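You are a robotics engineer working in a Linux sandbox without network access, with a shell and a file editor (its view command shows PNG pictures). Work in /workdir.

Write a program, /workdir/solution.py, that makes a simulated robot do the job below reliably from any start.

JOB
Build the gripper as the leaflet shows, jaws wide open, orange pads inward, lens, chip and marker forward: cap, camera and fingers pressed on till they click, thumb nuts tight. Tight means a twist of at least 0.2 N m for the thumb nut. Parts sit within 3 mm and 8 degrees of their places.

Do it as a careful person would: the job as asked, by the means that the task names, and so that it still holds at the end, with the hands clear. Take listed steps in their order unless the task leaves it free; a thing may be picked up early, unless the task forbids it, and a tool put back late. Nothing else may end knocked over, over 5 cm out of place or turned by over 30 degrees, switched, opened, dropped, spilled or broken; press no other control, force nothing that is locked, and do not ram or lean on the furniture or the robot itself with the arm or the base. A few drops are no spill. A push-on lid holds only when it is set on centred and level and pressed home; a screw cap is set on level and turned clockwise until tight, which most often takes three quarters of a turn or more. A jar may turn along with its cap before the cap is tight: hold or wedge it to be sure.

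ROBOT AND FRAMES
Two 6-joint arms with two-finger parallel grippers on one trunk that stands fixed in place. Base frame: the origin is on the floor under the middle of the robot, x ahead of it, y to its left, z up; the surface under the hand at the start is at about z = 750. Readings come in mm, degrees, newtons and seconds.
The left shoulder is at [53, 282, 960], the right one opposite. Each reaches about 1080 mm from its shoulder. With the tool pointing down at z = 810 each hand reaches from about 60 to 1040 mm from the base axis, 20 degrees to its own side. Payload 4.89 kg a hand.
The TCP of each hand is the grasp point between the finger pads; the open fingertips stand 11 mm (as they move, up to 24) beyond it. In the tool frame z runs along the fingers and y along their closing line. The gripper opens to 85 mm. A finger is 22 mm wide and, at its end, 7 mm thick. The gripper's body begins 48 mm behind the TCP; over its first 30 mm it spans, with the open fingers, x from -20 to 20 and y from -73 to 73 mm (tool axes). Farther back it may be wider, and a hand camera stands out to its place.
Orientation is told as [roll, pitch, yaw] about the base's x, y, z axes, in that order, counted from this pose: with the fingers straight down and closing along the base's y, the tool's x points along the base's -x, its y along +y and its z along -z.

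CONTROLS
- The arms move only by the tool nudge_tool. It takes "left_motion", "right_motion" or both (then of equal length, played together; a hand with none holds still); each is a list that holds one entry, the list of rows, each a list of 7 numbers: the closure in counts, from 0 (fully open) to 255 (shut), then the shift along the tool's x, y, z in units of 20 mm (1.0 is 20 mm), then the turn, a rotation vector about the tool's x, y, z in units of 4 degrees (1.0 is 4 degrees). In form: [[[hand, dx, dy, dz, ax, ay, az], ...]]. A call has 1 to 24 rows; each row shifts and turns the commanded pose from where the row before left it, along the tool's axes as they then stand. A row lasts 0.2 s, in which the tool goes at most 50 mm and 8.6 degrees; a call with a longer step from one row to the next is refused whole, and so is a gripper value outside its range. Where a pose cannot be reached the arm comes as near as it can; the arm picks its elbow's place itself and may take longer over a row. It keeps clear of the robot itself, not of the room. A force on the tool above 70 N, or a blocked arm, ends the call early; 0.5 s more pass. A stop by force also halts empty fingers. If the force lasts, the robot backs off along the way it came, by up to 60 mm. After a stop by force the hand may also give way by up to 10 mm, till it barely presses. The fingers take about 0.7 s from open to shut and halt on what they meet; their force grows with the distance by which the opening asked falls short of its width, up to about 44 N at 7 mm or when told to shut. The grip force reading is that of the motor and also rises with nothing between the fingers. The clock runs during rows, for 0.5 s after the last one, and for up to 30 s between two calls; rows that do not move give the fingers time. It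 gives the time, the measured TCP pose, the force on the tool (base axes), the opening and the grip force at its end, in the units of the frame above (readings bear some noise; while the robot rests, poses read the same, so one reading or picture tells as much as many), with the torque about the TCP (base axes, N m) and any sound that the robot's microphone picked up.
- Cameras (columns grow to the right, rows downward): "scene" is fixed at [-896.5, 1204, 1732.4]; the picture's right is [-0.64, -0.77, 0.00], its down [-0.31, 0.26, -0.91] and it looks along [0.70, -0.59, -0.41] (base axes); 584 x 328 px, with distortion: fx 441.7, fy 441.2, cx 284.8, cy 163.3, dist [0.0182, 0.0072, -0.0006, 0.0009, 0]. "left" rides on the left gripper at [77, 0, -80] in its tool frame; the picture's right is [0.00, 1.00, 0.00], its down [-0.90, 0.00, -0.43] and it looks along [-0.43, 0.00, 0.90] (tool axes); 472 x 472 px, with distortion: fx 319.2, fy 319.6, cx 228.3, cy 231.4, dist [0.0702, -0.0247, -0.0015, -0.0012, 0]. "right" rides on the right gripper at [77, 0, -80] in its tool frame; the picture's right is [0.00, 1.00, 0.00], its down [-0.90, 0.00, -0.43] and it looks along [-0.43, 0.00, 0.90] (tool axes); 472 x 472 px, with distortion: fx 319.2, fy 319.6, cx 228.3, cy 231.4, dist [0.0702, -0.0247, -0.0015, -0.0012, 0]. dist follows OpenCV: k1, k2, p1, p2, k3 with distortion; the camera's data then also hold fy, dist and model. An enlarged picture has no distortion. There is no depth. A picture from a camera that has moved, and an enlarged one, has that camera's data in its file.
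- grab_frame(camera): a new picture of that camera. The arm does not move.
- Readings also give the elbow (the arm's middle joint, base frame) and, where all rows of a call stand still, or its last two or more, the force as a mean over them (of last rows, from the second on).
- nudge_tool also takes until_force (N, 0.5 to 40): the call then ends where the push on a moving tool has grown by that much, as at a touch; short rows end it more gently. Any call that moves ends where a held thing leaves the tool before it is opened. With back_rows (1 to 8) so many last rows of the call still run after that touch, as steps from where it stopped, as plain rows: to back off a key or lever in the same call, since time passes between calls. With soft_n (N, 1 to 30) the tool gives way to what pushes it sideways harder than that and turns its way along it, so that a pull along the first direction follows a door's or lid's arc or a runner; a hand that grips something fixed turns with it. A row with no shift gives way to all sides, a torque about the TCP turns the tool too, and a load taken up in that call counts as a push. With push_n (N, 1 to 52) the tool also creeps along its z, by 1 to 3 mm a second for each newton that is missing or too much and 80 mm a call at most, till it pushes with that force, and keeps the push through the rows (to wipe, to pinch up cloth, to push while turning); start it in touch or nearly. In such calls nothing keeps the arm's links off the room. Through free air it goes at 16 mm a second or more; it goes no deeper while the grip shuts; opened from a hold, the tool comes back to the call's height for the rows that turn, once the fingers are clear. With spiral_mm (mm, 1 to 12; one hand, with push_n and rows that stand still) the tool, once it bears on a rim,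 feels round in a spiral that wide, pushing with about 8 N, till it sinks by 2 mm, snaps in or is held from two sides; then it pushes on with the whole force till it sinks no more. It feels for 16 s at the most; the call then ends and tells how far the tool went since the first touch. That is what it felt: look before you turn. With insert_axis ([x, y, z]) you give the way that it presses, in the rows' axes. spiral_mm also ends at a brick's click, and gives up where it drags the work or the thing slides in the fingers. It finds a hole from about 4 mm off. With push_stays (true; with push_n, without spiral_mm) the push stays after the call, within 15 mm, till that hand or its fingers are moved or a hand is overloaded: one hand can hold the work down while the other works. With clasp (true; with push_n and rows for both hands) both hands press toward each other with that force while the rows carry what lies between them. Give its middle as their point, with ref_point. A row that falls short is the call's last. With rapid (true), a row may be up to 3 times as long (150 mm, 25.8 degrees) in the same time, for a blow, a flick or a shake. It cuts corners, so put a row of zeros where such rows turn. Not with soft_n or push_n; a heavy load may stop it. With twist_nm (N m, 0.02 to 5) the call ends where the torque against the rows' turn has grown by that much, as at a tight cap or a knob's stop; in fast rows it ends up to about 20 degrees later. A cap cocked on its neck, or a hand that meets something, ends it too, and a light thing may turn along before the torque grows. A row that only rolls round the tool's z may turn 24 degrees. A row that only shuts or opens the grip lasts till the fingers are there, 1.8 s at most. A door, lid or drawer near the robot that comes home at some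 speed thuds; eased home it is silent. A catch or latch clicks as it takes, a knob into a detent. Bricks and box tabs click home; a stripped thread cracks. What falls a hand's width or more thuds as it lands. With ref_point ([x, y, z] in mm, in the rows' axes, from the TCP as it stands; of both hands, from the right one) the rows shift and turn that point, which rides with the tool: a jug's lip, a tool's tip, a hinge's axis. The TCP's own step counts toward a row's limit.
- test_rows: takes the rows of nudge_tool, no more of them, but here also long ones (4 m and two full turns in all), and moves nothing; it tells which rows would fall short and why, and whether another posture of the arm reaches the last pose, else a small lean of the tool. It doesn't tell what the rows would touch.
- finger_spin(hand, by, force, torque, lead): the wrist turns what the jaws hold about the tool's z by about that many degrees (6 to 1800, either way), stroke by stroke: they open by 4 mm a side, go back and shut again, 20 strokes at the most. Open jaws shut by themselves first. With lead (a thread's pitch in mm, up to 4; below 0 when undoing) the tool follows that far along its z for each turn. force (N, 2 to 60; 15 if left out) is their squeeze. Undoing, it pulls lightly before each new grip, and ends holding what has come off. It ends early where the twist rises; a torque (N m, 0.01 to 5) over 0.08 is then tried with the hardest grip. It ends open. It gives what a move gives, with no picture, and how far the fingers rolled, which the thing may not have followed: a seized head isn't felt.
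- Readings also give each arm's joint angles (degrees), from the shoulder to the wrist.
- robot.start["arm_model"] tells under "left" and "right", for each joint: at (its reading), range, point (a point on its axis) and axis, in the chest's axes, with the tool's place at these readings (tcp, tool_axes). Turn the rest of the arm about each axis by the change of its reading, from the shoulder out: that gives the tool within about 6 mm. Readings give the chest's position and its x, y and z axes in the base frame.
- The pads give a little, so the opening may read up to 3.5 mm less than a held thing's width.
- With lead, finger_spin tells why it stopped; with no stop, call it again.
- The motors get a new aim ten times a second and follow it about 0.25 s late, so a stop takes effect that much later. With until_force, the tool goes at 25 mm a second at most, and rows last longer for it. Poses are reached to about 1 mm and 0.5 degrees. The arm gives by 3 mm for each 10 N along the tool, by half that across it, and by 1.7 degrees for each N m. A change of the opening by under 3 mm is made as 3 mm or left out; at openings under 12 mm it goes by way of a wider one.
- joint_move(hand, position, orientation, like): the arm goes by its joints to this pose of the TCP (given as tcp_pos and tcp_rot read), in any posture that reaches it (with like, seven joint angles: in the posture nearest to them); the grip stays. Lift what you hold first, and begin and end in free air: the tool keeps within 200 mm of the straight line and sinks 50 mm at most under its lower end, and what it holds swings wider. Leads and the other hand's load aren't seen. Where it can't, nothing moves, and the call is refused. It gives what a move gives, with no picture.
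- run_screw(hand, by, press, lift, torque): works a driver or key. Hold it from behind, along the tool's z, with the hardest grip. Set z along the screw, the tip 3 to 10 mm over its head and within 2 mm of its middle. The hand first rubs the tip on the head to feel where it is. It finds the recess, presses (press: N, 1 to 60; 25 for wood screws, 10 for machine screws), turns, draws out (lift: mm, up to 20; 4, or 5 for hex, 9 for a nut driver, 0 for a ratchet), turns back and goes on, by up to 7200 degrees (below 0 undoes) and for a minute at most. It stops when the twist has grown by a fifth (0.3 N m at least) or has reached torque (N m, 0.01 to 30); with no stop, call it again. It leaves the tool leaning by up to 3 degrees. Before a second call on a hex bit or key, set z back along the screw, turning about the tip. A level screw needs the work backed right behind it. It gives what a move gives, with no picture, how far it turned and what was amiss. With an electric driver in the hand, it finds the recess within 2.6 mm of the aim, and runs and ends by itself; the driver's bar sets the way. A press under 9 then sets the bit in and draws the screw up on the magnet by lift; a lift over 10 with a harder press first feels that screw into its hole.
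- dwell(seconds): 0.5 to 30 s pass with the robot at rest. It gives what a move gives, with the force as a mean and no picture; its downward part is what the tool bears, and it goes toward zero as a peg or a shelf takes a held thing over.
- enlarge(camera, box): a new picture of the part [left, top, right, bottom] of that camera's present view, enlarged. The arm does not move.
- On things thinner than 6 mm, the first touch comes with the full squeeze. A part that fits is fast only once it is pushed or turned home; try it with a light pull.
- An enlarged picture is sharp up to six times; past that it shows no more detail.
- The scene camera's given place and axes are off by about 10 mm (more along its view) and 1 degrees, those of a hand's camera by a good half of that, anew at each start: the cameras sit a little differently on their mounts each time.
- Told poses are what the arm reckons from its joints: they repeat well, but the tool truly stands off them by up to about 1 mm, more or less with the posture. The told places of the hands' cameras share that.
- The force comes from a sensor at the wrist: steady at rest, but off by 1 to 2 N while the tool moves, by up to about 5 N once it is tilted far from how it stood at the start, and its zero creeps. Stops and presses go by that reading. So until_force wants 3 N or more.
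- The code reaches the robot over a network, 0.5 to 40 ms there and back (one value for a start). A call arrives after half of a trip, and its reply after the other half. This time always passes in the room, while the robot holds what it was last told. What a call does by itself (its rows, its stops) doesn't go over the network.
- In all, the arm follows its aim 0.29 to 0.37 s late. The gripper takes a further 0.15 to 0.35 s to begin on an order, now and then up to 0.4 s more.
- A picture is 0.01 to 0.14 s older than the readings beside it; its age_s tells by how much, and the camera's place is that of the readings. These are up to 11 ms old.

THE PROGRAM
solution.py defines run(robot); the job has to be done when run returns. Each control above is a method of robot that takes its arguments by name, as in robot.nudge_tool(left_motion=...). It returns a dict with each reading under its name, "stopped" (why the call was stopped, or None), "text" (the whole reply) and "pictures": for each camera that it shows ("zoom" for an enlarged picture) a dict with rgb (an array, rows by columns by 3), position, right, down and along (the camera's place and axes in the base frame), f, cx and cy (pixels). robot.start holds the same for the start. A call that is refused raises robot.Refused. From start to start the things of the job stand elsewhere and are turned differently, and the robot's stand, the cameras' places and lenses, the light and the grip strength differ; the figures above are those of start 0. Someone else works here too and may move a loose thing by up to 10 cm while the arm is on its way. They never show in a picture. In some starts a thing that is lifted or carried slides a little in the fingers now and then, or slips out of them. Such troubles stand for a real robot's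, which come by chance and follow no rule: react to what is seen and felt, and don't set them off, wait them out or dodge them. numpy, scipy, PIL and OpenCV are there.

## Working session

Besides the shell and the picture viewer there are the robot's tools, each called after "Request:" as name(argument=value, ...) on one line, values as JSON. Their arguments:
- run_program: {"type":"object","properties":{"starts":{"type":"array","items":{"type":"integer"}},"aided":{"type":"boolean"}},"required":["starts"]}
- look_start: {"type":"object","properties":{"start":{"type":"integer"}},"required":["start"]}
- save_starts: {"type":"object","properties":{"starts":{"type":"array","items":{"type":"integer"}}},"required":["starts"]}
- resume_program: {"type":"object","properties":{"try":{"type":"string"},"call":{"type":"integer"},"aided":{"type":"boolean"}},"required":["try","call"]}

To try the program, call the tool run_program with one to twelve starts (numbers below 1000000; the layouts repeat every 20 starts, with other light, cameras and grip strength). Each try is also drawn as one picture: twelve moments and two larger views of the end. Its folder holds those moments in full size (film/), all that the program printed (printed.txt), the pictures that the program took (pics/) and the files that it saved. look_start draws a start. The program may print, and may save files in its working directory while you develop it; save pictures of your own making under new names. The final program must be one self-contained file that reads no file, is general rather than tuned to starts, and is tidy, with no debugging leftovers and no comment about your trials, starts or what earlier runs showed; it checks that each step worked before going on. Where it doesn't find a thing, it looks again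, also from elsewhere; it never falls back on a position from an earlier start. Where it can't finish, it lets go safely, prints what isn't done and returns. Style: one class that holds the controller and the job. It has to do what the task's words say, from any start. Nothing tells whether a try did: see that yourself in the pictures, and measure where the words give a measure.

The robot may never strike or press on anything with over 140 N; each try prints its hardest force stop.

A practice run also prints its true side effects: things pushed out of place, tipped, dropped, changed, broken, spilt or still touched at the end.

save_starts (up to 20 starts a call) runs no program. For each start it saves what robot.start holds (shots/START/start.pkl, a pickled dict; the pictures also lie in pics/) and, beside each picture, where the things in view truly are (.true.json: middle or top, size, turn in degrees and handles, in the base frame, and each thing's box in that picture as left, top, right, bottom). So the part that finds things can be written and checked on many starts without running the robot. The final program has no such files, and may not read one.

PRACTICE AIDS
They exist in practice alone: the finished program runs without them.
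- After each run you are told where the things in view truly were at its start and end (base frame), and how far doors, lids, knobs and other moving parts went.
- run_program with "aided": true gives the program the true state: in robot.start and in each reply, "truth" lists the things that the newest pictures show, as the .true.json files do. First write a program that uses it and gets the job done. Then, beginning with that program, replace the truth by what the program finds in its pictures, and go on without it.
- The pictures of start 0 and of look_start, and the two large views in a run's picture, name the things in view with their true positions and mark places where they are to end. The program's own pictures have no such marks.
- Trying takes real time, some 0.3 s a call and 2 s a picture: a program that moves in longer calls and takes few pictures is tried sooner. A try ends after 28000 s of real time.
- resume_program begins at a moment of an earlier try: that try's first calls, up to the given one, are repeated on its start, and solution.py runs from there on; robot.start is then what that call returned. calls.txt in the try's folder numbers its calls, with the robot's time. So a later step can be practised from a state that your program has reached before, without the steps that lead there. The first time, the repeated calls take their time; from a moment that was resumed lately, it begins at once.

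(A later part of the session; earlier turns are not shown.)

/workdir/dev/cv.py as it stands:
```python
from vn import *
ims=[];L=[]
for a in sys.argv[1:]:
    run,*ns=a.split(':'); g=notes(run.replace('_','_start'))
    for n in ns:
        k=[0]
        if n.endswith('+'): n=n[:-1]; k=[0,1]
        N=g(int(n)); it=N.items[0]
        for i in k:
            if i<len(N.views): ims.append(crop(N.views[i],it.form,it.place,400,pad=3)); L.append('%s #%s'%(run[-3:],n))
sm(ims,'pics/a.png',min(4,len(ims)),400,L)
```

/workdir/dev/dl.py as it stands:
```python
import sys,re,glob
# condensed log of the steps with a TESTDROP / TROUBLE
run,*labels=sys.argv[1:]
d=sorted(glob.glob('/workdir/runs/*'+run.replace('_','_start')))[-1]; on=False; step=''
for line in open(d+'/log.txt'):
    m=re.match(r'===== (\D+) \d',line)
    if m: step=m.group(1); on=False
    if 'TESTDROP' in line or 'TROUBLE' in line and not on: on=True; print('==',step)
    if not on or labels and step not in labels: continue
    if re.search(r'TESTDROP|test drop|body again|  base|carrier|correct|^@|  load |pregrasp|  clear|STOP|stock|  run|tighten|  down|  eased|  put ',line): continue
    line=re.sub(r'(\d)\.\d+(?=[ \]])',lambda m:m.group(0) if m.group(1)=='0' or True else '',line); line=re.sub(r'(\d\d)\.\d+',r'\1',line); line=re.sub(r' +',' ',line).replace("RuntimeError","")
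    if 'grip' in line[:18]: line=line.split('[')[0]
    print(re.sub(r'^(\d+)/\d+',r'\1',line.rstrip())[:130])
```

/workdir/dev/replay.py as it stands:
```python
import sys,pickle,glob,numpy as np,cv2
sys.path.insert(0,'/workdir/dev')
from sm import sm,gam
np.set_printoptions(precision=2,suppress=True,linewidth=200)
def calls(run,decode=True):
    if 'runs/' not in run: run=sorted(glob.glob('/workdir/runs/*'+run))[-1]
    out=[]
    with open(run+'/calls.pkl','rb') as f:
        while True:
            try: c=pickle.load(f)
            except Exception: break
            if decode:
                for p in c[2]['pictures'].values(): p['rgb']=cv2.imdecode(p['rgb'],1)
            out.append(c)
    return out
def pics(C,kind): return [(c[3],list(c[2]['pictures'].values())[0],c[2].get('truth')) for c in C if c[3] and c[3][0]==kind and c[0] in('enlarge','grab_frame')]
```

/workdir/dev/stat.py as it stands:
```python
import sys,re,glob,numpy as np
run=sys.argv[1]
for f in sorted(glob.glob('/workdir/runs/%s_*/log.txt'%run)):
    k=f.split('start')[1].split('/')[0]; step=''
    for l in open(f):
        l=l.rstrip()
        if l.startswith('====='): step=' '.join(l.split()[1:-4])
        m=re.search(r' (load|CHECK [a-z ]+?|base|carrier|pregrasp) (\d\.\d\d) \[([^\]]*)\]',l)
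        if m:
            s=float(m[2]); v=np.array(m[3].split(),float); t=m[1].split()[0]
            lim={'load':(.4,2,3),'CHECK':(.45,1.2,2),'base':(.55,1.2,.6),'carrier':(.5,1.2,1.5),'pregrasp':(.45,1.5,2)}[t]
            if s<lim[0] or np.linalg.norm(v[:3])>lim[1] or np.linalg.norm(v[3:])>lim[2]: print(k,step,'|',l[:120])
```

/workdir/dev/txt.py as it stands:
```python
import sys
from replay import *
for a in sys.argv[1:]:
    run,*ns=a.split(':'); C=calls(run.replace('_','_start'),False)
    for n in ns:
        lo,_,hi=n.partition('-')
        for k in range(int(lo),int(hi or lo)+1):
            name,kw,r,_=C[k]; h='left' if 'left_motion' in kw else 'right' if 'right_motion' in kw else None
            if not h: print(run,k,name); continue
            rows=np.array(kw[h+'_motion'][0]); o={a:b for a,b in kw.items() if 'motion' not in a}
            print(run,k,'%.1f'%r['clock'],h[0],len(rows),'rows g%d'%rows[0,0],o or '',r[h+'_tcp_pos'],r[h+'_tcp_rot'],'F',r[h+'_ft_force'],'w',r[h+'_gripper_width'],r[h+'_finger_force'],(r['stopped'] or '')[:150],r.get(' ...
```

```bash
cd /workdir && python3 dev/stat.py 021 2>&1 | tail -40; python3 dev/dl.py 021_300 'left fingertip' 'right fingertip' | cut -c1-220 | head -70
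```

```text
304 right fingertip | 919/1550 CHECK cap 0.50 [-0.28 0.44 1.53 -3.79 2.36 -0. ] #158
304 right fingertip | 919/1550 CHECK front nut 0.53 [-0.24 0.04 0.96 -3.27 2.62 0. ] #159
304 right fingertip | 919/1550 CHECK rear nut 0.67 [ 0.2  0.1  1.23 2.74 0.79 -0. ] #160
304 right fingertip | 919/1550 CHECK driver card 0.45 [-0.34 -1.04 -0.62 -1.53 -0.6  0.64] #162
304 right fingertip | 919/1550 CHECK marker tile 0.51 [ 0.15 0.12 -0.44 -0.72 -1.52 1.16] #163
304 right fingertip | 919/1550 CHECK left finger 0.56 [ 0.46 0.95 1.48 -0.2 -0.35 -2.04] #164
304 right fingertip | 919/1550 CHECK right finger 0.48 [-0.41 -0.42 -0.22 -1.48 -0.19 3.4 ] #165
304 right fingertip | 919/1550 CHECK left fingertip 0.41 [ 0.64 0.79 1.13 -0.65 -0.66 -0.02] #166
304 right fingertip | 919/1550 CHECK right fingertip 0.54 [-1.27 0.24 0.83 -0.04 0.63 -1.36] #167
305 left fingertip | 702/1124   load 0.35 [ 0.27 -0.15 0.43 0.07 -0.26 0.06] #121
305 right fingertip | 747/1188 CHECK left fingertip 0.44 [ 0.03 0.08 0.09 0.18 -0.78 -0.4 ] #142
306 pinion | 267/429   base 0.76 [-0.25 -1.37 -0.03 0.  0.01 0.05] #25
306 left fingertip | 1028/1818   carrier 0.84 [ 0.58 1.16 0.02 -0.05 0.21 -0.12] #148
306 left fingertip | 1035/1843   carrier 0.80 [-1.65 -0.7  0.  -0.05 0.03 0.12] #154
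306 left fingertip | 1087/1930   carrier 0.48 [-0.61 -1.38 0.04 0.04 -0.14 -0.14] #160
306 left fingertip | 1107/1973 CHECK left fingertip 0.67 [ 0.03 0.26 1.57 -0.17 -0.33 1.88] #166
306 right fingertip | 1136/2021   base 0.54 [ 0.53 0.29 0.46 0.04 -0.06 -0.1 ] #172
306 right fingertip | 1136/2021   carrier 0.67 [-1.28 0.2  0.01 -0.06 -0.03 -1.28] #173
306 right fingertip | 1136/2021 CHECK right fingertip 0.47 [-0.2 -0.59 0.32 0.84 2.11 1.12] #174
306 right fingertip | 1144/2036 CHECK left finger 0.58 [-1.28 -0.66 2.7  0.35 0.76 0.82] #182
306 right fingertip | 1144/2036 CHECK left fingertip 0.60 [-0.97 -0.4  1.48 0.02 -0.19 0.31] #184
306 right fingertip | 1144/2036 CHECK right fingertip 0.51 [-1.24 -0.43 0.86 -0.32 -0.11 -0.33] #185
306 left finger | 1150/2042 CHECK left finger 0.60 [-0.24 0.07 1.28 0.09 0.9  0.18] #188
308 motor | 95/159 CHECK motor 0.59 [-0.37 -0.25 0.09 0.65 -0.37 2.88] #6
308 cap | 328/513   carrier 0.66 [-0.61 -0.38 -0.  0.05 -0.01 -1.88] #57
308 camera | 546/890   base 0.51 [-0.36 -0.01 0.38 -0.03 0.06 0.02] #81
308 right fingertip | 802/1296   carrier 0.80 [0.82 1.27 0.01 0.04 0.22 0.07] #140
308 right fingertip | 808/1302 CHECK cap 0.58 [-0.33 -0.55 0.58 2.35 -0.22 0. ] #143
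308 right fingertip | 808/1302 CHECK camera 0.59 [ 0.04 1.39 -0.09 2.52 -0.37 -0.23] #146
308 right fingertip | 808/1302 CHECK right finger 0.57 [-1.53 0.43 0.4 -0.5  0.66 0.66] #150
308 right fingertip | 808/1302 CHECK left fingertip 0.55 [ 1.12 -0.98 1.13 0.42 -0.69 -0.94] #151
308 right fingertip | 808/1302 CHECK right fingertip 0.40 [ 0.8  0.98 -2.17 0.65 -3.92 0.23] #152
308 right fingertip | 814/1308   carrier 0.76 [ 0.5  2.01 0.  0.11 -0.06 -0.16] #154
316 cap | 347/548   carrier 0.74 [ 0.31 -0.03 0.  0.12 -0.33 1.72] #60
316 cap | 360/564 CHECK cap 0.70 [-0.22 -0.24 0.17 -2.47 0.87 -0.02] #64
316 right fingertip | 813/1277   load 0.39 [-0.17 0.19 0.54 -0.35 -0.31 -0.09] #135
316 right fingertip | 832/1306 CHECK front nut 0.59 [ 0.15 0.09 0.33 -0.85 -3.69 -0. ] #141
316 right fingertip | 832/1306 CHECK right fingertip 0.47 [-1.07 -0.34 0.68 -0.24 0.15 -0.08] #149
318 cap | 338/561   carrier 0.68 [-0.03 0.5  0.  -0.04 -0.  1.76] #59
318 front nut | 368/603   load 0.54 [ 0.06 -0.18 3.23 -0.18 -0.47 -0.06] #67
== rear cover
== left fingertip
827 TROUBLE ('the tip cannot be reached')
869 on body 0.32 [627 -77 806] #140
875 inspect tip 0.32 0.28 [629 -76 803 ] 96 floor 40 #141
881 inspect tip 0.64 0.75 [ 707 -423 774] 0.63 floor 0.43 #142
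881 plan right True cost 0.00 0.49 0.00 tilt 0.00 0.19 w 22 33
887 grip 21 22 32
894 spiral [ 1.73 0.05 -0.71 -0.01 0.1 -0.06] stopped in row 3 (right hand): it sank and bears again, or is held from two sides; t
902 CHECK left fingertip 0.51 [-0.05 0.24 0.64 0.13 -0.41 0.37] #149
== right fingertip
915 TROUBLE ('the tip cannot be reached')
957 on body 0.36 [628 -77 805] #156
963 inspect tip 0.36 0.27 [628 -78 802] 78 floor 38 #157
969 inspect tip 0.35 0.57 [ 693 -539 761] 89 floor 0.25 #158
969 plan right False cost 1.14 1.37 1.27 tilt 45 45 w 20 31
975 grip 18 20 34
990 inspect tip 1 0.65 [ 627 -335 774] 0.78 floor 0.59 #161
990 plan right True cost 0.00 0.40 0.00 tilt 0.00 0.19 w 22 33
996 grip 21 22 32
1010 CHECK right fingertip 0.64 [ 0.04 -0.16 0.36 -0.02 0.13 -0.03] #168
1016 CHECK cap 0.73 [-0.39 0.21 0.15 0.1 1.06 -0. ] #170
1016 CHECK front nut 0.73 [ 0. 0.07 0.42 0.05 0.19 -0. ] #171
1016 CHECK rear nut 0.66 [ 0.15 -0.22 0.53 0.38 0.02 -0. ] #172
1016 CHECK camera 0.61 [-0.15 -0.03 0.48 0.35 0.31 -0.18] #173
1016 CHECK driver card 0.61 [ 0.39 -0.25 0.32 -0.16 0.38 -0.12] #174
1016 CHECK marker tile 0.54 [ 0.44 0.26 0.14 0.12 -0.19 -0.17] #175
1016 CHECK left finger 0.69 [-0.63 -0.05 0.34 0.12 0.04 0.74] #176
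1016 CHECK right finger 0.72 [-0.71 -0.57 0.82 0.2 -0.1 -0.52] #177
1016 CHECK left fingertip 0.42 [-0.75 0.24 0.84 -0.06 -0.63 0.51] #178
1016 CHECK right fingertip 0.59 [-0.65 -0.69 0.3 0.06 0.38 -0.57] #179
END 1761 rss 559
```

```bash
cd /workdir && sed -n 246,503p src/e_job.py
```

```text
            hand = self.hand_for(part)
            self.set_jaws(hand, 85)
            sure = part.merit > 0.45 and not self.failures(part)
            self.refuted.append(part)
            found = self.inspect(hand, part)
            self.loose = [other for other in self.loose if other is not part]
            if found:
                self.refuted.pop()
                self.take_for(found)
                return found, hand
            if sure:
                raise RuntimeError('a %s is no longer where it was' % name)
        raise RuntimeError('no %s is in sight' % name)

    def take_for(self, part):
        """Enters a part that has been seen from near, in place of whatever else it had been taken for."""
        def other(thing):
            return overlap(part, thing) < 0.4 or thing.name != part.name and thing.merit > 0.45

        self.loose = [thing for thing in self.loose if other(thing)] + [part]
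        self.fixtures = [thing for thing in self.fixtures if thing.name != 'stand' or other(thing)]
        self.strays = [stray for stray in self.strays if np.linalg.norm(stray.point - middle_of(part)) > 20]
        if len(self.named('rails')) < 2:
            self.enter_rails()

    # -------------------------------------------------------------- planning

    def effort(self, hand, tool):
        """How awkward a pose is for the arm, counting the troubles that were met there."""
        troubles = sum(np.linalg.norm((tool - other)[:3, 3]) < 12 and np.sum(tool[:3, :3] * other[:3, :3]) > 2.93 for other in self.shunned)
        roll, spare = self.posture(hand, tool)
        return (tilt_of(tool) / 40) ** 2 + (roll / 150) ** 2 + (max(0, 60 - spare) / 15) ** 2 + 2 * troubles ** 2

    def easiest(self, hand, tools, width, things):
        """Of the poses for a grasp, the one that suits the arm and leaves the hand most room, or None."""
        best, points = None, hand_points(round(width))[0]
        for effort, tool in sorted(((self.effort(hand, tool), tool) for tool in tools), key=lambda pair: pair[0]):
            if best and effort >= best.cost:
                break
            if (self.reaches(hand, tool) and self.reaches(hand, drawn_back(tool, 45))
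                    and height_over_floor(apply(tool, points), self.named('mat')) > 0.9 and room_for(tool, width, things) > 1):
                for opening in width + 11, width + 6:
                    room = min(room_for(drawn_back(tool, back), opening, things) for back in (0, 20, 45))
                    cost = effort + (opening < width + 11) + 0.8 * max(0, 4 - room) ** 2
                    if room > 1 and (not best or cost < best.cost):
                        best = Record(tool=tool, opening=opening, cost=cost)
        return best

    @staticmethod
    def lying(part):
        """A part's place as it is to be gripped: level if it nearly is, and a round part with its y level."""
        place, middle = part.place, middle_of(part)
        for way in np.vstack([place[:3, :3].T, -place[:3, :3].T]):
            if angle(way, UP) < 3:
                place = pose(middle) @ aligning(way, UP) @ pose(-middle) @ place
        if kind(part.name).round and 1 < angle(place[:3, 2], UP) < 179:
            level = unit(np.cross(UP, place[:3, 2]))
            place = pose(place[:3, 3], np.c_[np.cross(level, place[:3, 2]), level, place[:3, 2]])
        return place

    def picker(self, hand, part, slack):
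        """For the grasps of a part: which of them may serve where it lies, and a function that tells how one does.

        The fingers may come more level than the part lies, by the slack, and turn it as they shut.
        """
        places = np.array([self.lying(part) @ same for same in kind(part.name).symmetries])
        things, usable = self.things(part), steep(part.name, places, 62 + slack)

        @lru_cache(None)
        def pick(number):
            grasp = grasps(part.name)[number]
            tools = [levelled(place @ grasp.tool, slack) for place in places[usable[number]]]
            tools = roughly_free([tool for tool in tools if tool[2, 2] < -0.47 and abs(tool[2, 1]) < 0.75], grasp.width + 6, things)
            return tools and fits_hand(part.name, grasp) and self.easiest(hand, tools, grasp.width, things)

        return Record(usable=usable.any(1), pick=pick)

    def transfer(self, hand, part, picker, goals, lean, limit):
        """The best grasp, at a cost under the limit, that serves where a part lies and at one of the goals, within a lean."""
        things, best, usable = self.things(part), None, steep(part.name, goals, lean)
        for number in np.flatnonzero(usable.any(1) & picker.usable):
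            grasp = grasps(part.name)[number]
            pick = grasp.cost < limit and picker.pick(number)
            if pick and grasp.cost + pick.cost < limit:
                tools = roughly_free([*np.array(goals)[usable[number]] @ grasp.tool], grasp.width + 6, things)
                put = self.easiest(hand, tools, grasp.width, things)
                if put and grasp.cost + pick.cost + put.cost < limit:
                    limit = grasp.cost + pick.cost + put.cost
                    best = Record(grasp=grasp, pick=pick, put=put, cost=limit, final=lean < 10)
        return best

    def seat(self, todo):
        return self.built[todo.carrier].place @ todo.seat

    def free_spots(self, part, mat):
        """Up to three points on a mat that have room for a part."""
        others = np.vstack([apply(thing.place, thing.form.edges.point[::5]) for thing in self.hiders(part)]
                           + [stray.point for stray in self.strays if stray.merit > 0.3])
        reach = 95 - 0.6 * part.form.radius
        spots = apply(mat.place, [(x, y, 8) for x, y in product(np.linspace(-reach, reach, 7), repeat=2)])
        room = cKDTree(others[:, :2]).query(spots[:, :2])[0] - part.form.radius
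        appeal = np.minimum(room, 60) - 0.05 * np.linalg.norm(spots - middle_of(part), axis=1) - 0.05 * np.abs(spots[:, 0] - 600)
        chosen = []
        for k in np.argsort(-appeal):
            if room[k] > 8 and all(np.linalg.norm(spots[k] - other) > 60 for other in chosen):
                chosen.append(spots[k])
        return chosen[:3]

    def resting_places(self, hand, part, up, mat):
        """Poses over free spots of a mat in which a part has one of its ways up.

        A part on its side is laid with its top toward the arm, as far as the arm has room to take it from there.
        A squat one may be let go a little higher.
        """
        lying, height = aligning(up, UP) @ pose(-part.form.middle), 7 if kind(part.name).round and up[2] else 2
        places = []
        for spot in self.free_spots(part, mat):
            toward = np.degrees(np.arctan2(*(self.arms[hand].base - spot)[1::-1]) - np.arctan2(*lying[1::-1, 2]))
            yaws = [yaw for yaw in toward + np.array([0, 30, -30, 60, -60, 90, -90])
                    if self.wrist(hand, spot, unit(-UP - 1.5 * (turned('z', yaw) @ lying)[:3, 2]))[1] > 60][:3]
            yaws = range(0, 360, 45) if up[2] or part.place[2, 2] < -0.5 else yaws
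            places += [lifted(rested(part.form, pose(spot) @ turned('z', yaw) @ lying, [mat]), height) for yaw in yaws]
        return places

    def plan(self, hand, part, todo, moves):
        """The next move for a part, if any grasp is free: to its seat or, to be gripped anew, to a mat, upright or as it lies.

        The more such moves it has behind it, the less another is liked; the fourth goes to the other mat.
        A cover is set down aslant rather than on its edge, so that it falls flat.
        """
        seat = lifted(self.seat(todo), todo.early)
        seats, best, limit = [seat @ same for same in kind(part.name).symmetries], None, np.inf
        side = unit(max(SIDES, key=lambda way: self.lying(part)[2, :3] @ way) + 0.65 * UP * (part.name == 'cover'))
        mats = sorted(self.named('mat'), key=lambda mat: np.linalg.norm(middle_of(mat) - middle_of(part)), reverse=moves == 3)
        options = (0, None, None), (4, UP, mats[0]), (11, side, mats[0]), (14, UP, mats[1]), (16, -UP, mats[0]), (18, side, mats[1])
        for slack in 0, 12, 24:
            picker = self.picker(hand, part, slack)
            for detour, up, mat in options:
                extra = detour * (1 + 2 * moves) + 0.5 * slack
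                goals = extra < limit and (self.resting_places(hand, part, up, mat) if mat else seats)
                plan = goals and self.transfer(hand, part, picker, goals, 62 if mat else 5, limit - extra)
                if plan:
                    best, limit = plan, plan.cost + extra
        return best

    def ways_out(self, part):
        """The level shifts that a part is free to make on firm ground and that open it to most grasps from above."""
        things, skin = self.things(part), apply(part.place, part.form.edges.point[::3])
        sole = np.c_[skin[:, :2], np.full(len(skin), skin[:, 2].min() - 3)]
        places = [self.lying(part) @ same for same in kind(part.name).symmetries]
        pairs = np.argwhere(steep(part.name, places, 12))
        holds = [(places[k], grasps(part.name)[number]) for number, k in pairs[thinned(np.arange(len(pairs) // 2), 120)]]
        tight = min(0, rooms(skin + 2 * UP, things).min()) - 0.2

        def free(shift):
            return rooms(skin + shift + 2 * UP, things).min() > tight and np.mean(rooms(sole + shift, things) < 0) > 0.4

        def appeal(shift):
            room = [room_for(pose(shift) @ place @ grasp.tool, grasp.width + 6, things) for place, grasp in holds]
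            return np.sum(np.clip(room, 0, 2)) + 1 - 0.01 * np.linalg.norm(shift)

        shifts = [np.r_[way, 0] for length in (8, 16, 28, 45, 70) for way in ring(length, 16)]
        rated = [(appeal(shift), shift) for shift in shifts if all(free(shift * k / 5) for k in range(1, 6))]
        rated.sort(key=lambda pair: -pair[0])
        return [shift for score, shift in rated if score > 0.4 * rated[0][0]]

    def plan_shove(self, hand, part):
        """How the shut fingers take a part into the open: from behind it or, failing that, pressed on its top."""
        things, faces, middle, shifts = self.things(part), part.form.faces, middle_of(part), self.ways_out(part)
        skin = apply(part.place, faces.point)
        low = np.r_[middle[:2], skin[:, 2].min() + min(3, 0.4 * np.ptp(skin[:, 2]))]
        tops = skin[faces.normal @ part.place[2, :3] > 0.7]
        tops = tops[thinned(np.argsort(np.linalg.norm(tops - middle - 20 * UP, axis=1)), 12)]
        moves = [(low - unit(shift) * (np.max((middle - skin) @ unit(shift)) + 17), shift + 5 * unit(shift), 0) for shift in shifts]
        moves += [(top, shift, 3) for shift in shifts for top in tops]
        for (point, shift, press), yaw in product(moves, range(0, 360, 30)):
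            way = [upright(point + shift * k / 4 + fingertips(0) * UP, yaw) for k in range(5)]
            if self.effort(hand, way[0]) < 2 and all(self.reaches(hand, tool) and room_for(tool, 0, things) > 2.5 for tool in way):
                return way[0], shift, press
        self.refuted.append(part)
        raise RuntimeError('the %s cannot be reached' % part.name)

    # -------------------------------------------------------------- handling

    def shove(self, hand, part):
        """Moves a part that no grasp can reach into the open."""
        tool, shift, press = self.plan_shove(hand, part)
        self.shunned.append(tool)
        self.set_jaws(hand, 0)
        self.travel(hand, lifted(tool, 50))
        if self.move(hand, lifted(tool, 12), pace=5, until_force=4, rest=0):
            self.move(hand, lifted(tool, -press), pace=2, until_force=4)
        start = self.tool(hand)
        self.note('  touch', press, change(tool, start), self.reply[hand + '_ft_force'], 'shift', shift)
        self.move(hand, lifted(start, -press))
        self.move(hand, pose(shift - press * UP) @ start, pace=4, until_force=12)
        self.note('  drag', change(start, self.tool(hand)), self.reply['stopped'], self.reply[hand + '_ft_force'])
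        part.place = pose((self.tool(hand) - start)[:3, 3] * (0.9, 0.9, 0)) @ part.place
        self.move(hand, lifted(self.arms[hand].aim, 50), pace=15)

    def grip(self, hand, part, plan):
        """Grips a part as planned, after a last look at it. A plate that lies flat is taken right at the floor."""
        arm, grasp, mats = self.arms[hand], plan.grasp, self.named('mat')
        self.travel(hand, drawn_back(plan.pick.tool, 45))
        view = self.look(hand, middle_of(part), max(35, part.form.radius + 10))
        fit = appraised([view], part.name, part.place, (1.2, 0.6, 0.3, 0.2), self.hiders(part), trust=(1.2, 1.2, 0.4, 0.5, 0.5, 1.5))
        self.note('pregrasp', round(fit.merit, 2), change(part.place, fit.place, part.form.middle), views=[view], items=[fit])
        if fit.merit < 0.2:
            raise RuntimeError('the %s has been moved' % part.name)
        planned = pose(middle_of(fit) - middle_of(part)) @ plan.pick.tool
        spare = height_over_floor(apply(planned, hand_points(round(grasp.width))[0]), mats)
        tool = lifted(planned, -spare - 0.3) if part.name in PLATES and spare < 4 else planned
        self.set_jaws(hand, plan.pick.opening)
        self.move(hand, drawn_back(tool, 25), rest=0)
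        if not self.move(hand, tool, pace=5, until_force=6) and gap(self.tool(hand), tool)[0] > 2.5:
            raise RuntimeError('the fingers met something on their way to the %s' % part.name)
        self.set_jaws(hand, grasp.width - 8)
        if self.reply[hand + '_finger_force'] < 12:
            self.wait(hand, 5)
        self.note('  grip', self.width(hand), grasp.width, self.reply[hand + '_finger_force'], self.reply[hand + '_ft_force'], change(tool, self.tool(hand)))
        as_planned, perched = -4 < self.width(hand) - grasp.width < 2.5, self.perched(part)
        if not as_planned:
            self.set_jaws(hand, 0 if perched else plan.pick.opening)
        if as_planned or perched and self.width(hand) > 3:
            spots = self.free_spots(part, min(mats, key=lambda mat: np.linalg.norm(middle_of(mat) - arm.base))) if perched else []
            self.loose = [other for other in self.loose if other is not part]
            arm.load = Record(name=part.name, form=part.form, place=inverse(tool) @ planned @ inverse(grasp.tool), width=self.width(hand),
                              refuge=[pose(spots[0] + part.form.radius * UP - middle_of(part)) @ tool if spots else tool])
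        if not as_planned:
            raise RuntimeError('the fingers missed the %s' % part.name)

    def holds(self, hand):
        load = self.arms[hand].load
        return load is not None and self.width(hand) > load.width - min(4, load.width / 2)

    def held(self, hand):
        """The part in the hand, as a thing."""
        load = self.arms[hand].load
        return Record(name=load.name, form=load.form, place=self.tool(hand) @ load.place, merit=1)

    def carry(self, hand, *goals, **options):
        """A move with a part in the hand that has to arrive."""
        if not self.move(hand, *goals, **options) or not self.holds(hand):
            raise RuntimeError('the %s was stopped or lost on its way: %s' % (self.arms[hand].load.name, self.reply['stopped']))

    def lift(self, hand):
        self.carry(hand, lifted(self.arms[hand].aim, 38), pace=5, until_force=14)

    def see_load(self, hand, view):
        """Puts right where the part sits in the hand, from a picture. One that seems well off may have slid in the fingers."""
        load = self.arms[hand].load
        was = view.tool @ load.place

        def fitted(place, widths, trust):
            return appraised([view], load.name, place, widths + (1.2, 0.6, 0.3, 0.2), self.things(),
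                             trust=trust, play=0.01, frame=view.tool, limit=600)

        fit = fitted(was, (2,), (2, 0.4, 0.6, 0.8, 4, 0.8))
```

```bash
cd /workdir && grep -n "=====\|TROUBLE" runs/021_start300/log.txt | cut -c1-160 | tail -14; awk '/===== left fingertip/,/===== right fingertip/' runs/021_start300/log.txt | cut -c1-260 | head -30
```

```text
99:===== rear cover 265 416.7 cpu 66
106:280/440 TROUBLE RuntimeError('the right hand was stopped on its way: stopped in row 4 (right hand): the held thing left the tool; the commanded pose is now 
121:===== cap 343 537.7 cpu 91
138:===== front nut 374 587.5 cpu 93
170:===== rear nut 460 761.5 cpu 110
213:===== camera 570 970.6 cpu 127
242:===== driver card 644 1084.4 cpu 133
256:===== marker tile 677 1145.5 cpu 147
270:===== left finger 710 1224.0 cpu 179
294:===== right finger 762 1303.1 cpu 182
318:===== left fingertip 814 1381.5 cpu 185
324:827/1416 TROUBLE RuntimeError('the tip cannot be reached') 
347:===== right fingertip 902 1551.9 cpu 255
353:915/1583 TROUBLE RuntimeError('the tip cannot be reached') 
===== left fingertip 814 1381.5 cpu 185
@814
820/1388   base 0.62 [ 0.42 -0.17 0.03 0.01 -0.05 0.03] #134
820/1388   carrier 0.76 [ 0.23 0.  0.  -0.19 -0.08 -0.3 ] #135
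820/1388 on body 0.31 [627.15 -78.27 806.24] #136
827/1416 inspect tip 0.31 0.34 [628.74 -78.36 802.73] 100.66 floor 39.22 #137
827/1416 TROUBLE RuntimeError('the tip cannot be reached') 
829/1426   clear right None [580.02 -10.22 915.62] 
862/1456 body again [0.64] [-0.58 0.25 -0.04 -0.01 -0.01 -0.21] 
862/1456 stock tip64 tip38 | [(670, -469, 0.33)] 
@862
869/1479   base 0.64 [ 0.55 -0.23 0.15 -0.02 0.01 0.14] #138
869/1479   carrier 0.74 [-0.13 0.06 -0.  -0.01 0.02 -0.05] #139
869/1479 on body 0.32 [627.9  -77.5  806.94] #140
875/1507 inspect tip 0.32 0.28 [629.44 -76.8  803.2 ] 96.54 floor 40.50 #141
881/1518 inspect tip 0.64 0.75 [ 707.31 -423.64  774.59] 0.63 floor 0.43 #142
881/1518 plan right True cost 0.00 0.49 0.00 tilt 0.00 0.19 w 22.80 33.80 
883/1524 pregrasp 0.63 [ 0.01 -0.31 -0.22 0.13 0.37 -0.54] #143
887/1531   grip 21.70 22.80 32.70 [0.70 0.20 2.00] [ 0.08 -0.32 -0.31 0.21 -0.09 0.05] 
891/1538   base 0.75 [-0.07 0.22 -0.29 -0.03 0.03 0.08] #144
891/1538   carrier 0.84 [ 0.16 -0.12 -0.  0.06 -0.02 0.17] #145
891/1538   load 0.40 [-0.38 0.04 0.48 0.21 0.03 0.18] #146
891/1538   correct [-0.7 -0.8  1.04 0.12 -0.01 0.55] 
893/1541   down 18.09 True [0.80 0.60 3.50] 
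   STOP nudge_tool stopped in row 3 (right hand): it sank and bears again, or is held from two sides; the commanded pose is now the measured one
894/1544   spiral [ 1.73 0.05 -0.71 -0.01 0.1 -0.06] stopped in row 3 (right hand): it sank and bears again, or is held from two sides; the commanded pose is now the measured one None [1.00 0.00 2.90] 
902/1552   base 0.69 [-0.04 -0.01 -0.04 -0.03 0.03 -0.02] #147
902/1552   carrier 0.81 [0.56 0.46 0.02 0.03 0.02 0.16] #148
902/1552 CHECK left fingertip 0.51 [-0.05 0.24 0.64 0.13 -0.41 0.37] #149
===== right fingertip 902 1551.9 cpu 255
```

```bash
cd /workdir && python3 dev/dl.py 021_304 'front cover' 'left fingertip' | cut -c1-200 | head -40; python3 dev/dl.py 021_301 'left finger' | cut -c1-200 | head -30; awk '/===== left fingertip/,/===== right fingertip/' runs/021_start306/log.txt | cut -c1-220 | head -90
```

```text
== front cover
251 TROUBLE ('the fingers missed the cover')
294 inspect cover 0.60 0.79 [ 669 -331 763] 0.41 floor 0.41 #43
294 plan right True cost 1.94 0.31 0.27 tilt 0.00 0.10 w 28 39
300 grip 28 28 38
314 CHECK front cover 0.73 [-0.39 -0.2 0.34 1.08 -0.06 -0.17] #48
== left fingertip
798 TROUBLE ('the tip cannot be reached')
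840 on body 0.37 [ 705 -138 804] #135
846 inspect tip 0.37 0.27 [ 704 -140 799] 122 floor 31 #136
852 inspect tip 0.44 0.62 [ 691 -456 774] 0.44 floor 0.80 #137
852 plan right True cost 0.00 0.22 0.23 tilt 0.00 0.13 w 22 33
858 grip 21 22 37
865 spiral [-0.55 -0.73 0.03 0.19 -0.23 -0. ] stopped in row 3 (right hand): it sank and bears again, or is held from two sides; t
873 CHECK left fingertip 0.51 [-0.21 -0.34 0.03 0.06 -0.68 -0.25] #144
== rear rack
== left finger
716 TROUBLE ('the left finger does not go in')
763 inspect finger 0.59 0.65 [ 646 -240 793] 0.18 floor -0.09 #121
763 plan right True cost 0.50 0.00 0.42 tilt 0.00 0.17 w 8 19
769 grip 8.00 8 43
776 press 15 1.32 None [-3.20 -1.40 15] None
777 press 22 0.42 None [-4.70 -2.20 21] snap
786 CHECK left finger 0.68 [-0.02 0.12 0.27 0.12 -0.02 0.24] #128
== right finger
===== left fingertip 967 1709.3 cpu 301
@967
972/1722 TROUBLE RuntimeError('the left hand was stopped on its way: None') 
1006/1755 body again [0.64] [-0.21 0.96 -0.05 0.02 -0.01 -0.27] 
1006/1755 stock tip60 tip47 | [] 
@1006
1013/1777 inspect tip 0.60 0.73 [ 608.89 -201.55  774.26] 0.59 floor 0.11 #142
1013/1777 plan right True cost 0.50 0.01 0.21 tilt 0.00 0.32 w 20.10 31.10 
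1015/1781 pregrasp 0.71 [-0.19 -0.56 -0.03 0.25 -0.18 0.53] #143
1019/1788   grip 18.80 20.10 44.50 [1.40 0.90 1.00] [-0.03 -0.7  0.19 0.13 -0.05 -0.18] 
1023/1795   base 0.71 [ 0.17 -0.74 -0.08 0.03 0.  0.28] #144
1023/1795   carrier 0.78 [ 0.16 -0.16 0.02 -0.01 0.31 0.08] #145
1023/1795   load 0.49 [ 1.35 -0.05 0.03 -0.62 -1.79 0.26] #146
1023/1795   correct [ 0.03 0.13 -0.21 -1.59 -0.66 0.84] 
1025/1798   down 21.02 True [1.50 0.70 1.30] 
1026/1816   spiral [-0.51 0.42 2.72 0.76 -0.53 1.42] None None [-0.60 -1.10 10.80] 
1028/1818   base 0.76 [ 0.03 0.12 0.12 0.04 -0.  0.13] #147
1028/1818   carrier 0.84 [ 0.58 1.16 0.02 -0.05 0.21 -0.12] #148
1028/1818   load 0.49 [-0.17 -0.24 0.3  0.53 -0.36 -0.08] #149
1028/1818   correct [ 0.35 1.32 3.5 -0.74 0.86 0.64] 
1030/1820   base 0.75 [-0.02 -0.26 -0.04 0.02 -0.01 0.02] #150
1030/1820   carrier 0.82 [ 0.02 0.07 0.  -0.01 0.04 -0.18] #151
1030/1820   load 0.52 [-0.11 -0.08 0.18 0.25 0.03 -0.08] #152
1030/1820   correct [ 0.26 -0.12 0.76 -0.18 0.72 0.39] 
1032/1822   down 20.52 True [1.30 1.20 1.50] 
1033/1841   spiral [-2.5 -3.01 2.02 1.5 -0.28 0.32] None None [3.30 1.00 7.40] 
1035/1843   base 0.69 [0.12 0.07 0.05 0.04 0.01 0.03] #153
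1035/1843   carrier 0.80 [-1.65 -0.7  0.  -0.05 0.03 0.12] #154
1035/1843   load 0.51 [-0.17 -0.01 0.27 0.16 0.05 0.09] #155
1035/1843   correct [-1.2 -0.4  4.07 0.25 -0.01 0.24] 
1037/1844   base 0.72 [-0.03 -0.33 -0.07 0.02 -0.01 -0.08] #156
1037/1844   carrier 0.81 [-0.  0.03 0.  -0.04 0.04 0.03] #157
1037/1844   load 0.52 [-0.19 -0.05 0.23 0.02 0.14 0. ] #158
1037/1844   correct [-0.13 -0.65 1.21 0.33 0.1  0.18] 
1039/1849   down 1.84 True [2.00 0.90 1.60] 
1040/1866   spiral [ 1.21 -3.31 2.74 0.78 -0.19 -0.48] None None [3.10 7.50 7.30] 
1041/1867 TROUBLE RuntimeError('the left fingertip does not go in') 
1081/1909 body again [0.64] [-0.7  0.99 -0.09 0.  -0.  -0.73] 
1081/1909 stock tip55 | [(333, -70, 0.3)] 
@1081
1087/1930   base 0.61 [ 0.38 -0.71 0.36 -0.05 0.  0.17] #159
1087/1930   carrier 0.48 [-0.61 -1.38 0.04 0.04 -0.14 -0.14] #160
1087/1930 on body 0.61 [511.74  17.98 877.68] #161
1093/1956 inspect tip 0.61 0.67 [511.62  18.26 877.51] 0.35 floor 111.43 #162
1093/1956 plan left True cost 0.00 0.07 0.07 tilt 0.00 0.18 w 22.80 33.80 
1095/1958 pregrasp 0.73 [ 0.09 -0.  -0.14 0.05 0.26 -0.43] #163
1099/1965   grip 22.80 22.80 43.10 [0.00 0.90 -0.90] [ 0.44 0.74 0.08 0.2  0.04 -0.03] 
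1107/1973   base 0.70 [ 0.01 -0.07 -0.28 -0.07 -0.03 -0.07] #164
1107/1973   carrier 0.67 [-0.15 0.24 0.03 0.04 -0.12 -0.63] #165
1107/1973 CHECK left fingertip 0.67 [ 0.03 0.26 1.57 -0.17 -0.33 1.88] #166
===== right fingertip 1107 1972.8 cpu 352
```

```bash
cd /workdir && awk '/===== left finger /,/===== left fingertip/' runs/021_start306/log.txt | cut -c1-200 | head -70; cd dev; python3 txt.py 021_306:968-972 | cut -c1-600; cd ..; tail -22 runs/021_start306/log.txt | cut -c1-160
```

```text
===== left finger 847 1485.3 cpu 263
@847
856/1502   base 0.66 [ 0.76 0.07 -0.12 -0.03 -0.02 -0.24] #114
856/1502   carrier 0.68 [ 0.46 -0.36 -0.08 0.05 -0.07 -0.2 ] #115
856/1502 on body 0.27 [688.63  50.4  757.78] #116
863/1529 inspect finger 0.55 0.73 [ 632.04 -247.33  769.29] 90.10 floor 0.13 #117
863/1529 plan right False cost 2.54 0.61 2.25 tilt 30.00 60.00 w 8 19 
865/1534 pregrasp 0.76 [-0.12 -0.49 0.03 0.21 0.08 -0.02] #118
869/1540   grip 7.90 8 43.80 [2.10 1.10 -0.60] [-0.55 0.23 0.29 -0.06 -0.06 -0.11] 
872/1547   load 0.76 [ 0.05 -0.29 -0.09 0.02 0.14 -0.33] #119
875/1551   put [-0.65 -0.7 -1.96 -0.3  0.14 0.35] True [2.00 1.20 1.30] 
@877
884/1563 inspect finger 1 0.60 [ 524.5  -240.13  794.2 ] 0.28 floor 0.14 #120
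884/1563 plan right True cost 0.00 0.41 0.02 tilt 0.00 0.15 w 22 33 
886/1568 pregrasp 0.69 [-0.18 0.11 -0.14 -0.11 0.1 -0.23] #121
890/1574   grip 22.10 22 42.80 [2.10 1.10 0.90] [ 0.2 -0.06 0.07 0.2 -0.1  0.14] 
894/1582   base 0.72 [-0.22 -0.2 -0.44 -0.01 0.04 0.12] #122
894/1582   carrier 0.73 [-0.31 -0.09 -0.02 -0.03 -0.04 0.29] #123
894/1582   load 0.63 [-0.58 -0.13 0.21 -0.1  0.79 -0.02] #124
894/1582   correct [-1.48 0.05 -0.35 -0.1 -0.95 0.55] 
896/1586   down 1.27 True [1.50 0.90 1.90] 
898/1589   press 15 -0.23 None [-0.60 -0.30 15.20] snap 
899/1591   eased 0.07 [2.10 1.00 0.90] True 
907/1599   base 0.63 [-0.04 0.03 0.25 0.04 -0.02 0.03] #125
907/1599   carrier 0.70 [ 0.5  0.35 -0.05 -0.04 -0.15 -0.44] #126
907/1599 CHECK left finger 0.63 [-0.14 -0.19 0.65 0.47 -0.19 0.34] #127
===== right finger 907 1598.7 cpu 282
@907
915/1614   base 0.65 [ 0.22 0.32 -0.05 -0.04 -0.04 -0.15] #128
915/1614   carrier 0.69 [ 0.42 -0.4 -0.01 0.01 0.  -0.04] #129
915/1614 on body 0.09 [622.82  41.99 866.04] #130
922/1639 inspect finger 0.20 0.71 [ 639.71 -143.65  769.46] 89.83 floor 0.27 #131
922/1639 plan right False cost 1.26 0.60 2.25 tilt 30.00 60.00 w 8 19 
924/1644 pregrasp 0.72 [ 0.19 -0.2  0.03 -0.11 0.06 -0.2 ] #132
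928/1650   grip 7.90 8 43.30 [1.40 0.10 0.20] [-0.16 0.34 -0.03 0.19 0.05 0.04] 
931/1656   load 0.74 [ 1.18 -0.2  0.57 -0.22 -0.84 0.04] #133
934/1661   put [-0.22 0.25 -2.1 -0.01 -0.24 -0.09] True [2.00 1.40 1.80] 
@936
943/1672 inspect finger 1 0.58 [ 525.25 -239.06  794.39] 0.33 floor 0.33 #134
943/1672 plan right True cost 0.00 0.32 0.01 tilt 0.00 0.13 w 22 33 
945/1676 pregrasp 0.77 [ 0.11 -0.19 -0.29 0.07 0.24 -0.44] #135
949/1683   grip 22.10 22 43.20 [1.80 0.90 1.20] [ 0.13 -0.03 0.11 0.1  0.  -0.05] 
953/1691   base 0.71 [-0.64 -0.53 -0.46 0.01 0.03 0.15] #136
953/1691   carrier 0.73 [ 0.03 0.09 0.05 0.1 -0.08 0.02] #137
953/1691   load 0.68 [ 0.1 -0.09 -0.19 0.28 0.76 -0.03] #138
953/1691   correct [-0.88 -0.78 0.06 0.29 -0.7 -0.02] 
955/1695   down 1.76 True [1.70 0.80 2.20] 
957/1698   press 15 1.36 None [-0.60 -0.90 13.50] None 
958/1699   press 22 0.36 None [-2.30 -2.30 21.60] snap 
959/1701   eased 0.96 [1.50 0.70 2.40] True 
967/1709   base 0.65 [0.42 0.2 0.35 0.07 0.  0.05] #139
967/1709   carrier 0.68 [-0.18 0.02 0.08 0.1 -0.11 -0.18] #140
967/1709 CHECK right finger 0.65 [ 0.04 -0.  0.07 0.26 -0.09 -0.56] #141
===== left fingertip 967 1709.3 cpu 301
===== left finger 1144 2036.0 cpu 356
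1150/2042   base 0.65 [-0.03 -0.25 0.05 -0.07 0.01 -0.04] #186
1150/2042   carrier 0.68 [-0.34 -0.66 0.  -0.01 0.01 0.04] #187
1150/2042 CHECK left finger 0.60 [-0.24 0.07 1.28 0.09 0.9  0.18] #188
1151/2044   clear left None [497.22  95.78 943.27] 
END 2055.2 rss 571
021_306 968 1715.0 r 21 rows g156  [498.9, -519.6, 1130.5] [0.2, 0.0, -89.9] F [1.6, 1.4, 0.3] w 32.9 0.0   right joints allow a turn about the tool's z of=[110.0, -230.0]
021_306 969 1716.7 r 1 rows g0  [499.0, -519.6, 1130.4] [0.2, -0.1, -89.9] F [1.7, 1.5, 0.4] w 84.8 0.0   right joints allow a turn about the tool's z of=[110.0, -230.0]
021_306 970 1720.4 l 15 rows g0  [593.0, 39.4, 994.2] [0.1, 9.9, 19.7] F [-0.1, 1.1, -1.3] w 85.2 0.0   left joints allow a turn about the tool's z of=[210.0, -130.0]
021_306 971 enlarge
021_306 972 1722.4 l 6 rows g0  [544.9, -112.0, 1007.4] [0.2, -0.4, 19.7] F [0.6, 0.6, -1.1] w 85.2 0.1   left joints allow a turn about the tool's z of=[230.0, -110.0]
   STOP nudge_tool stopped in row 3 (right hand): it sank and bears again, or is held from two sides; the commanded pose is now the measured one
1128/2013   spiral [ 0.01 -0.25 -0.61 -0.45 0.21 -0.29] stopped in row 3 (right hand): it sank and bears again, or is held from two sides; the commanded pose is
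1136/2021   base 0.54 [ 0.53 0.29 0.46 0.04 -0.06 -0.1 ] #172
1136/2021   carrier 0.67 [-1.28 0.2  0.01 -0.06 -0.03 -1.28] #173
1136/2021 CHECK right fingertip 0.47 [-0.2 -0.59 0.32 0.84 2.11 1.12] #174
1144/2036   base 0.66 [-0.08 0.2 -0.04 -0.06 0.01 -0.11] #175
1144/2036 CHECK cap 0.73 [ 0.3  0.47 0.11 0.03 -0.9 -0. ] #176
1144/2036 CHECK front nut 0.74 [-0.08 0.08 0.29 0.12 -0.28 0. ] #177
1144/2036 CHECK rear nut 0.75 [-0.22 -0.25 0.6 -0.23 -0.04 0. ] #178
1144/2036 CHECK camera 0.63 [ 0.09 0.27 0.43 0.83 -0.54 0.02] #179
1144/2036 CHECK driver card 0.53 [ 0.18 0.2  0.11 0.03 -0.06 1.66] #180
1144/2036 CHECK marker tile 0.62 [-0.  0.28 0.04 -0.15 -0.23 -0.07] #181
1144/2036 CHECK left finger 0.58 [-1.28 -0.66 2.7  0.35 0.76 0.82] #182
1144/2036 CHECK right finger 0.61 [-0.99 -0.37 0.46 0.02 -0.27 -0.73] #183
1144/2036 CHECK left fingertip 0.60 [-0.97 -0.4  1.48 0.02 -0.19 0.31] #184
1144/2036 CHECK right fingertip 0.51 [-1.24 -0.43 0.86 -0.32 -0.11 -0.33] #185
===== left finger 1144 2036.0 cpu 356
1150/2042   base 0.65 [-0.03 -0.25 0.05 -0.07 0.01 -0.04] #186
1150/2042   carrier 0.68 [-0.34 -0.66 0.  -0.01 0.01 0.04] #187
1150/2042 CHECK left finger 0.60 [-0.24 0.07 1.28 0.09 0.9  0.18] #188
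1151/2044   clear left None [497.22  95.78 943.27] 
END 2055.2 rss 571
```

```bash
cd /workdir && python3 dev/cv.py 021_300:137 021_304:136 021_306:182 021_306:188
```

```text
(no output)
```

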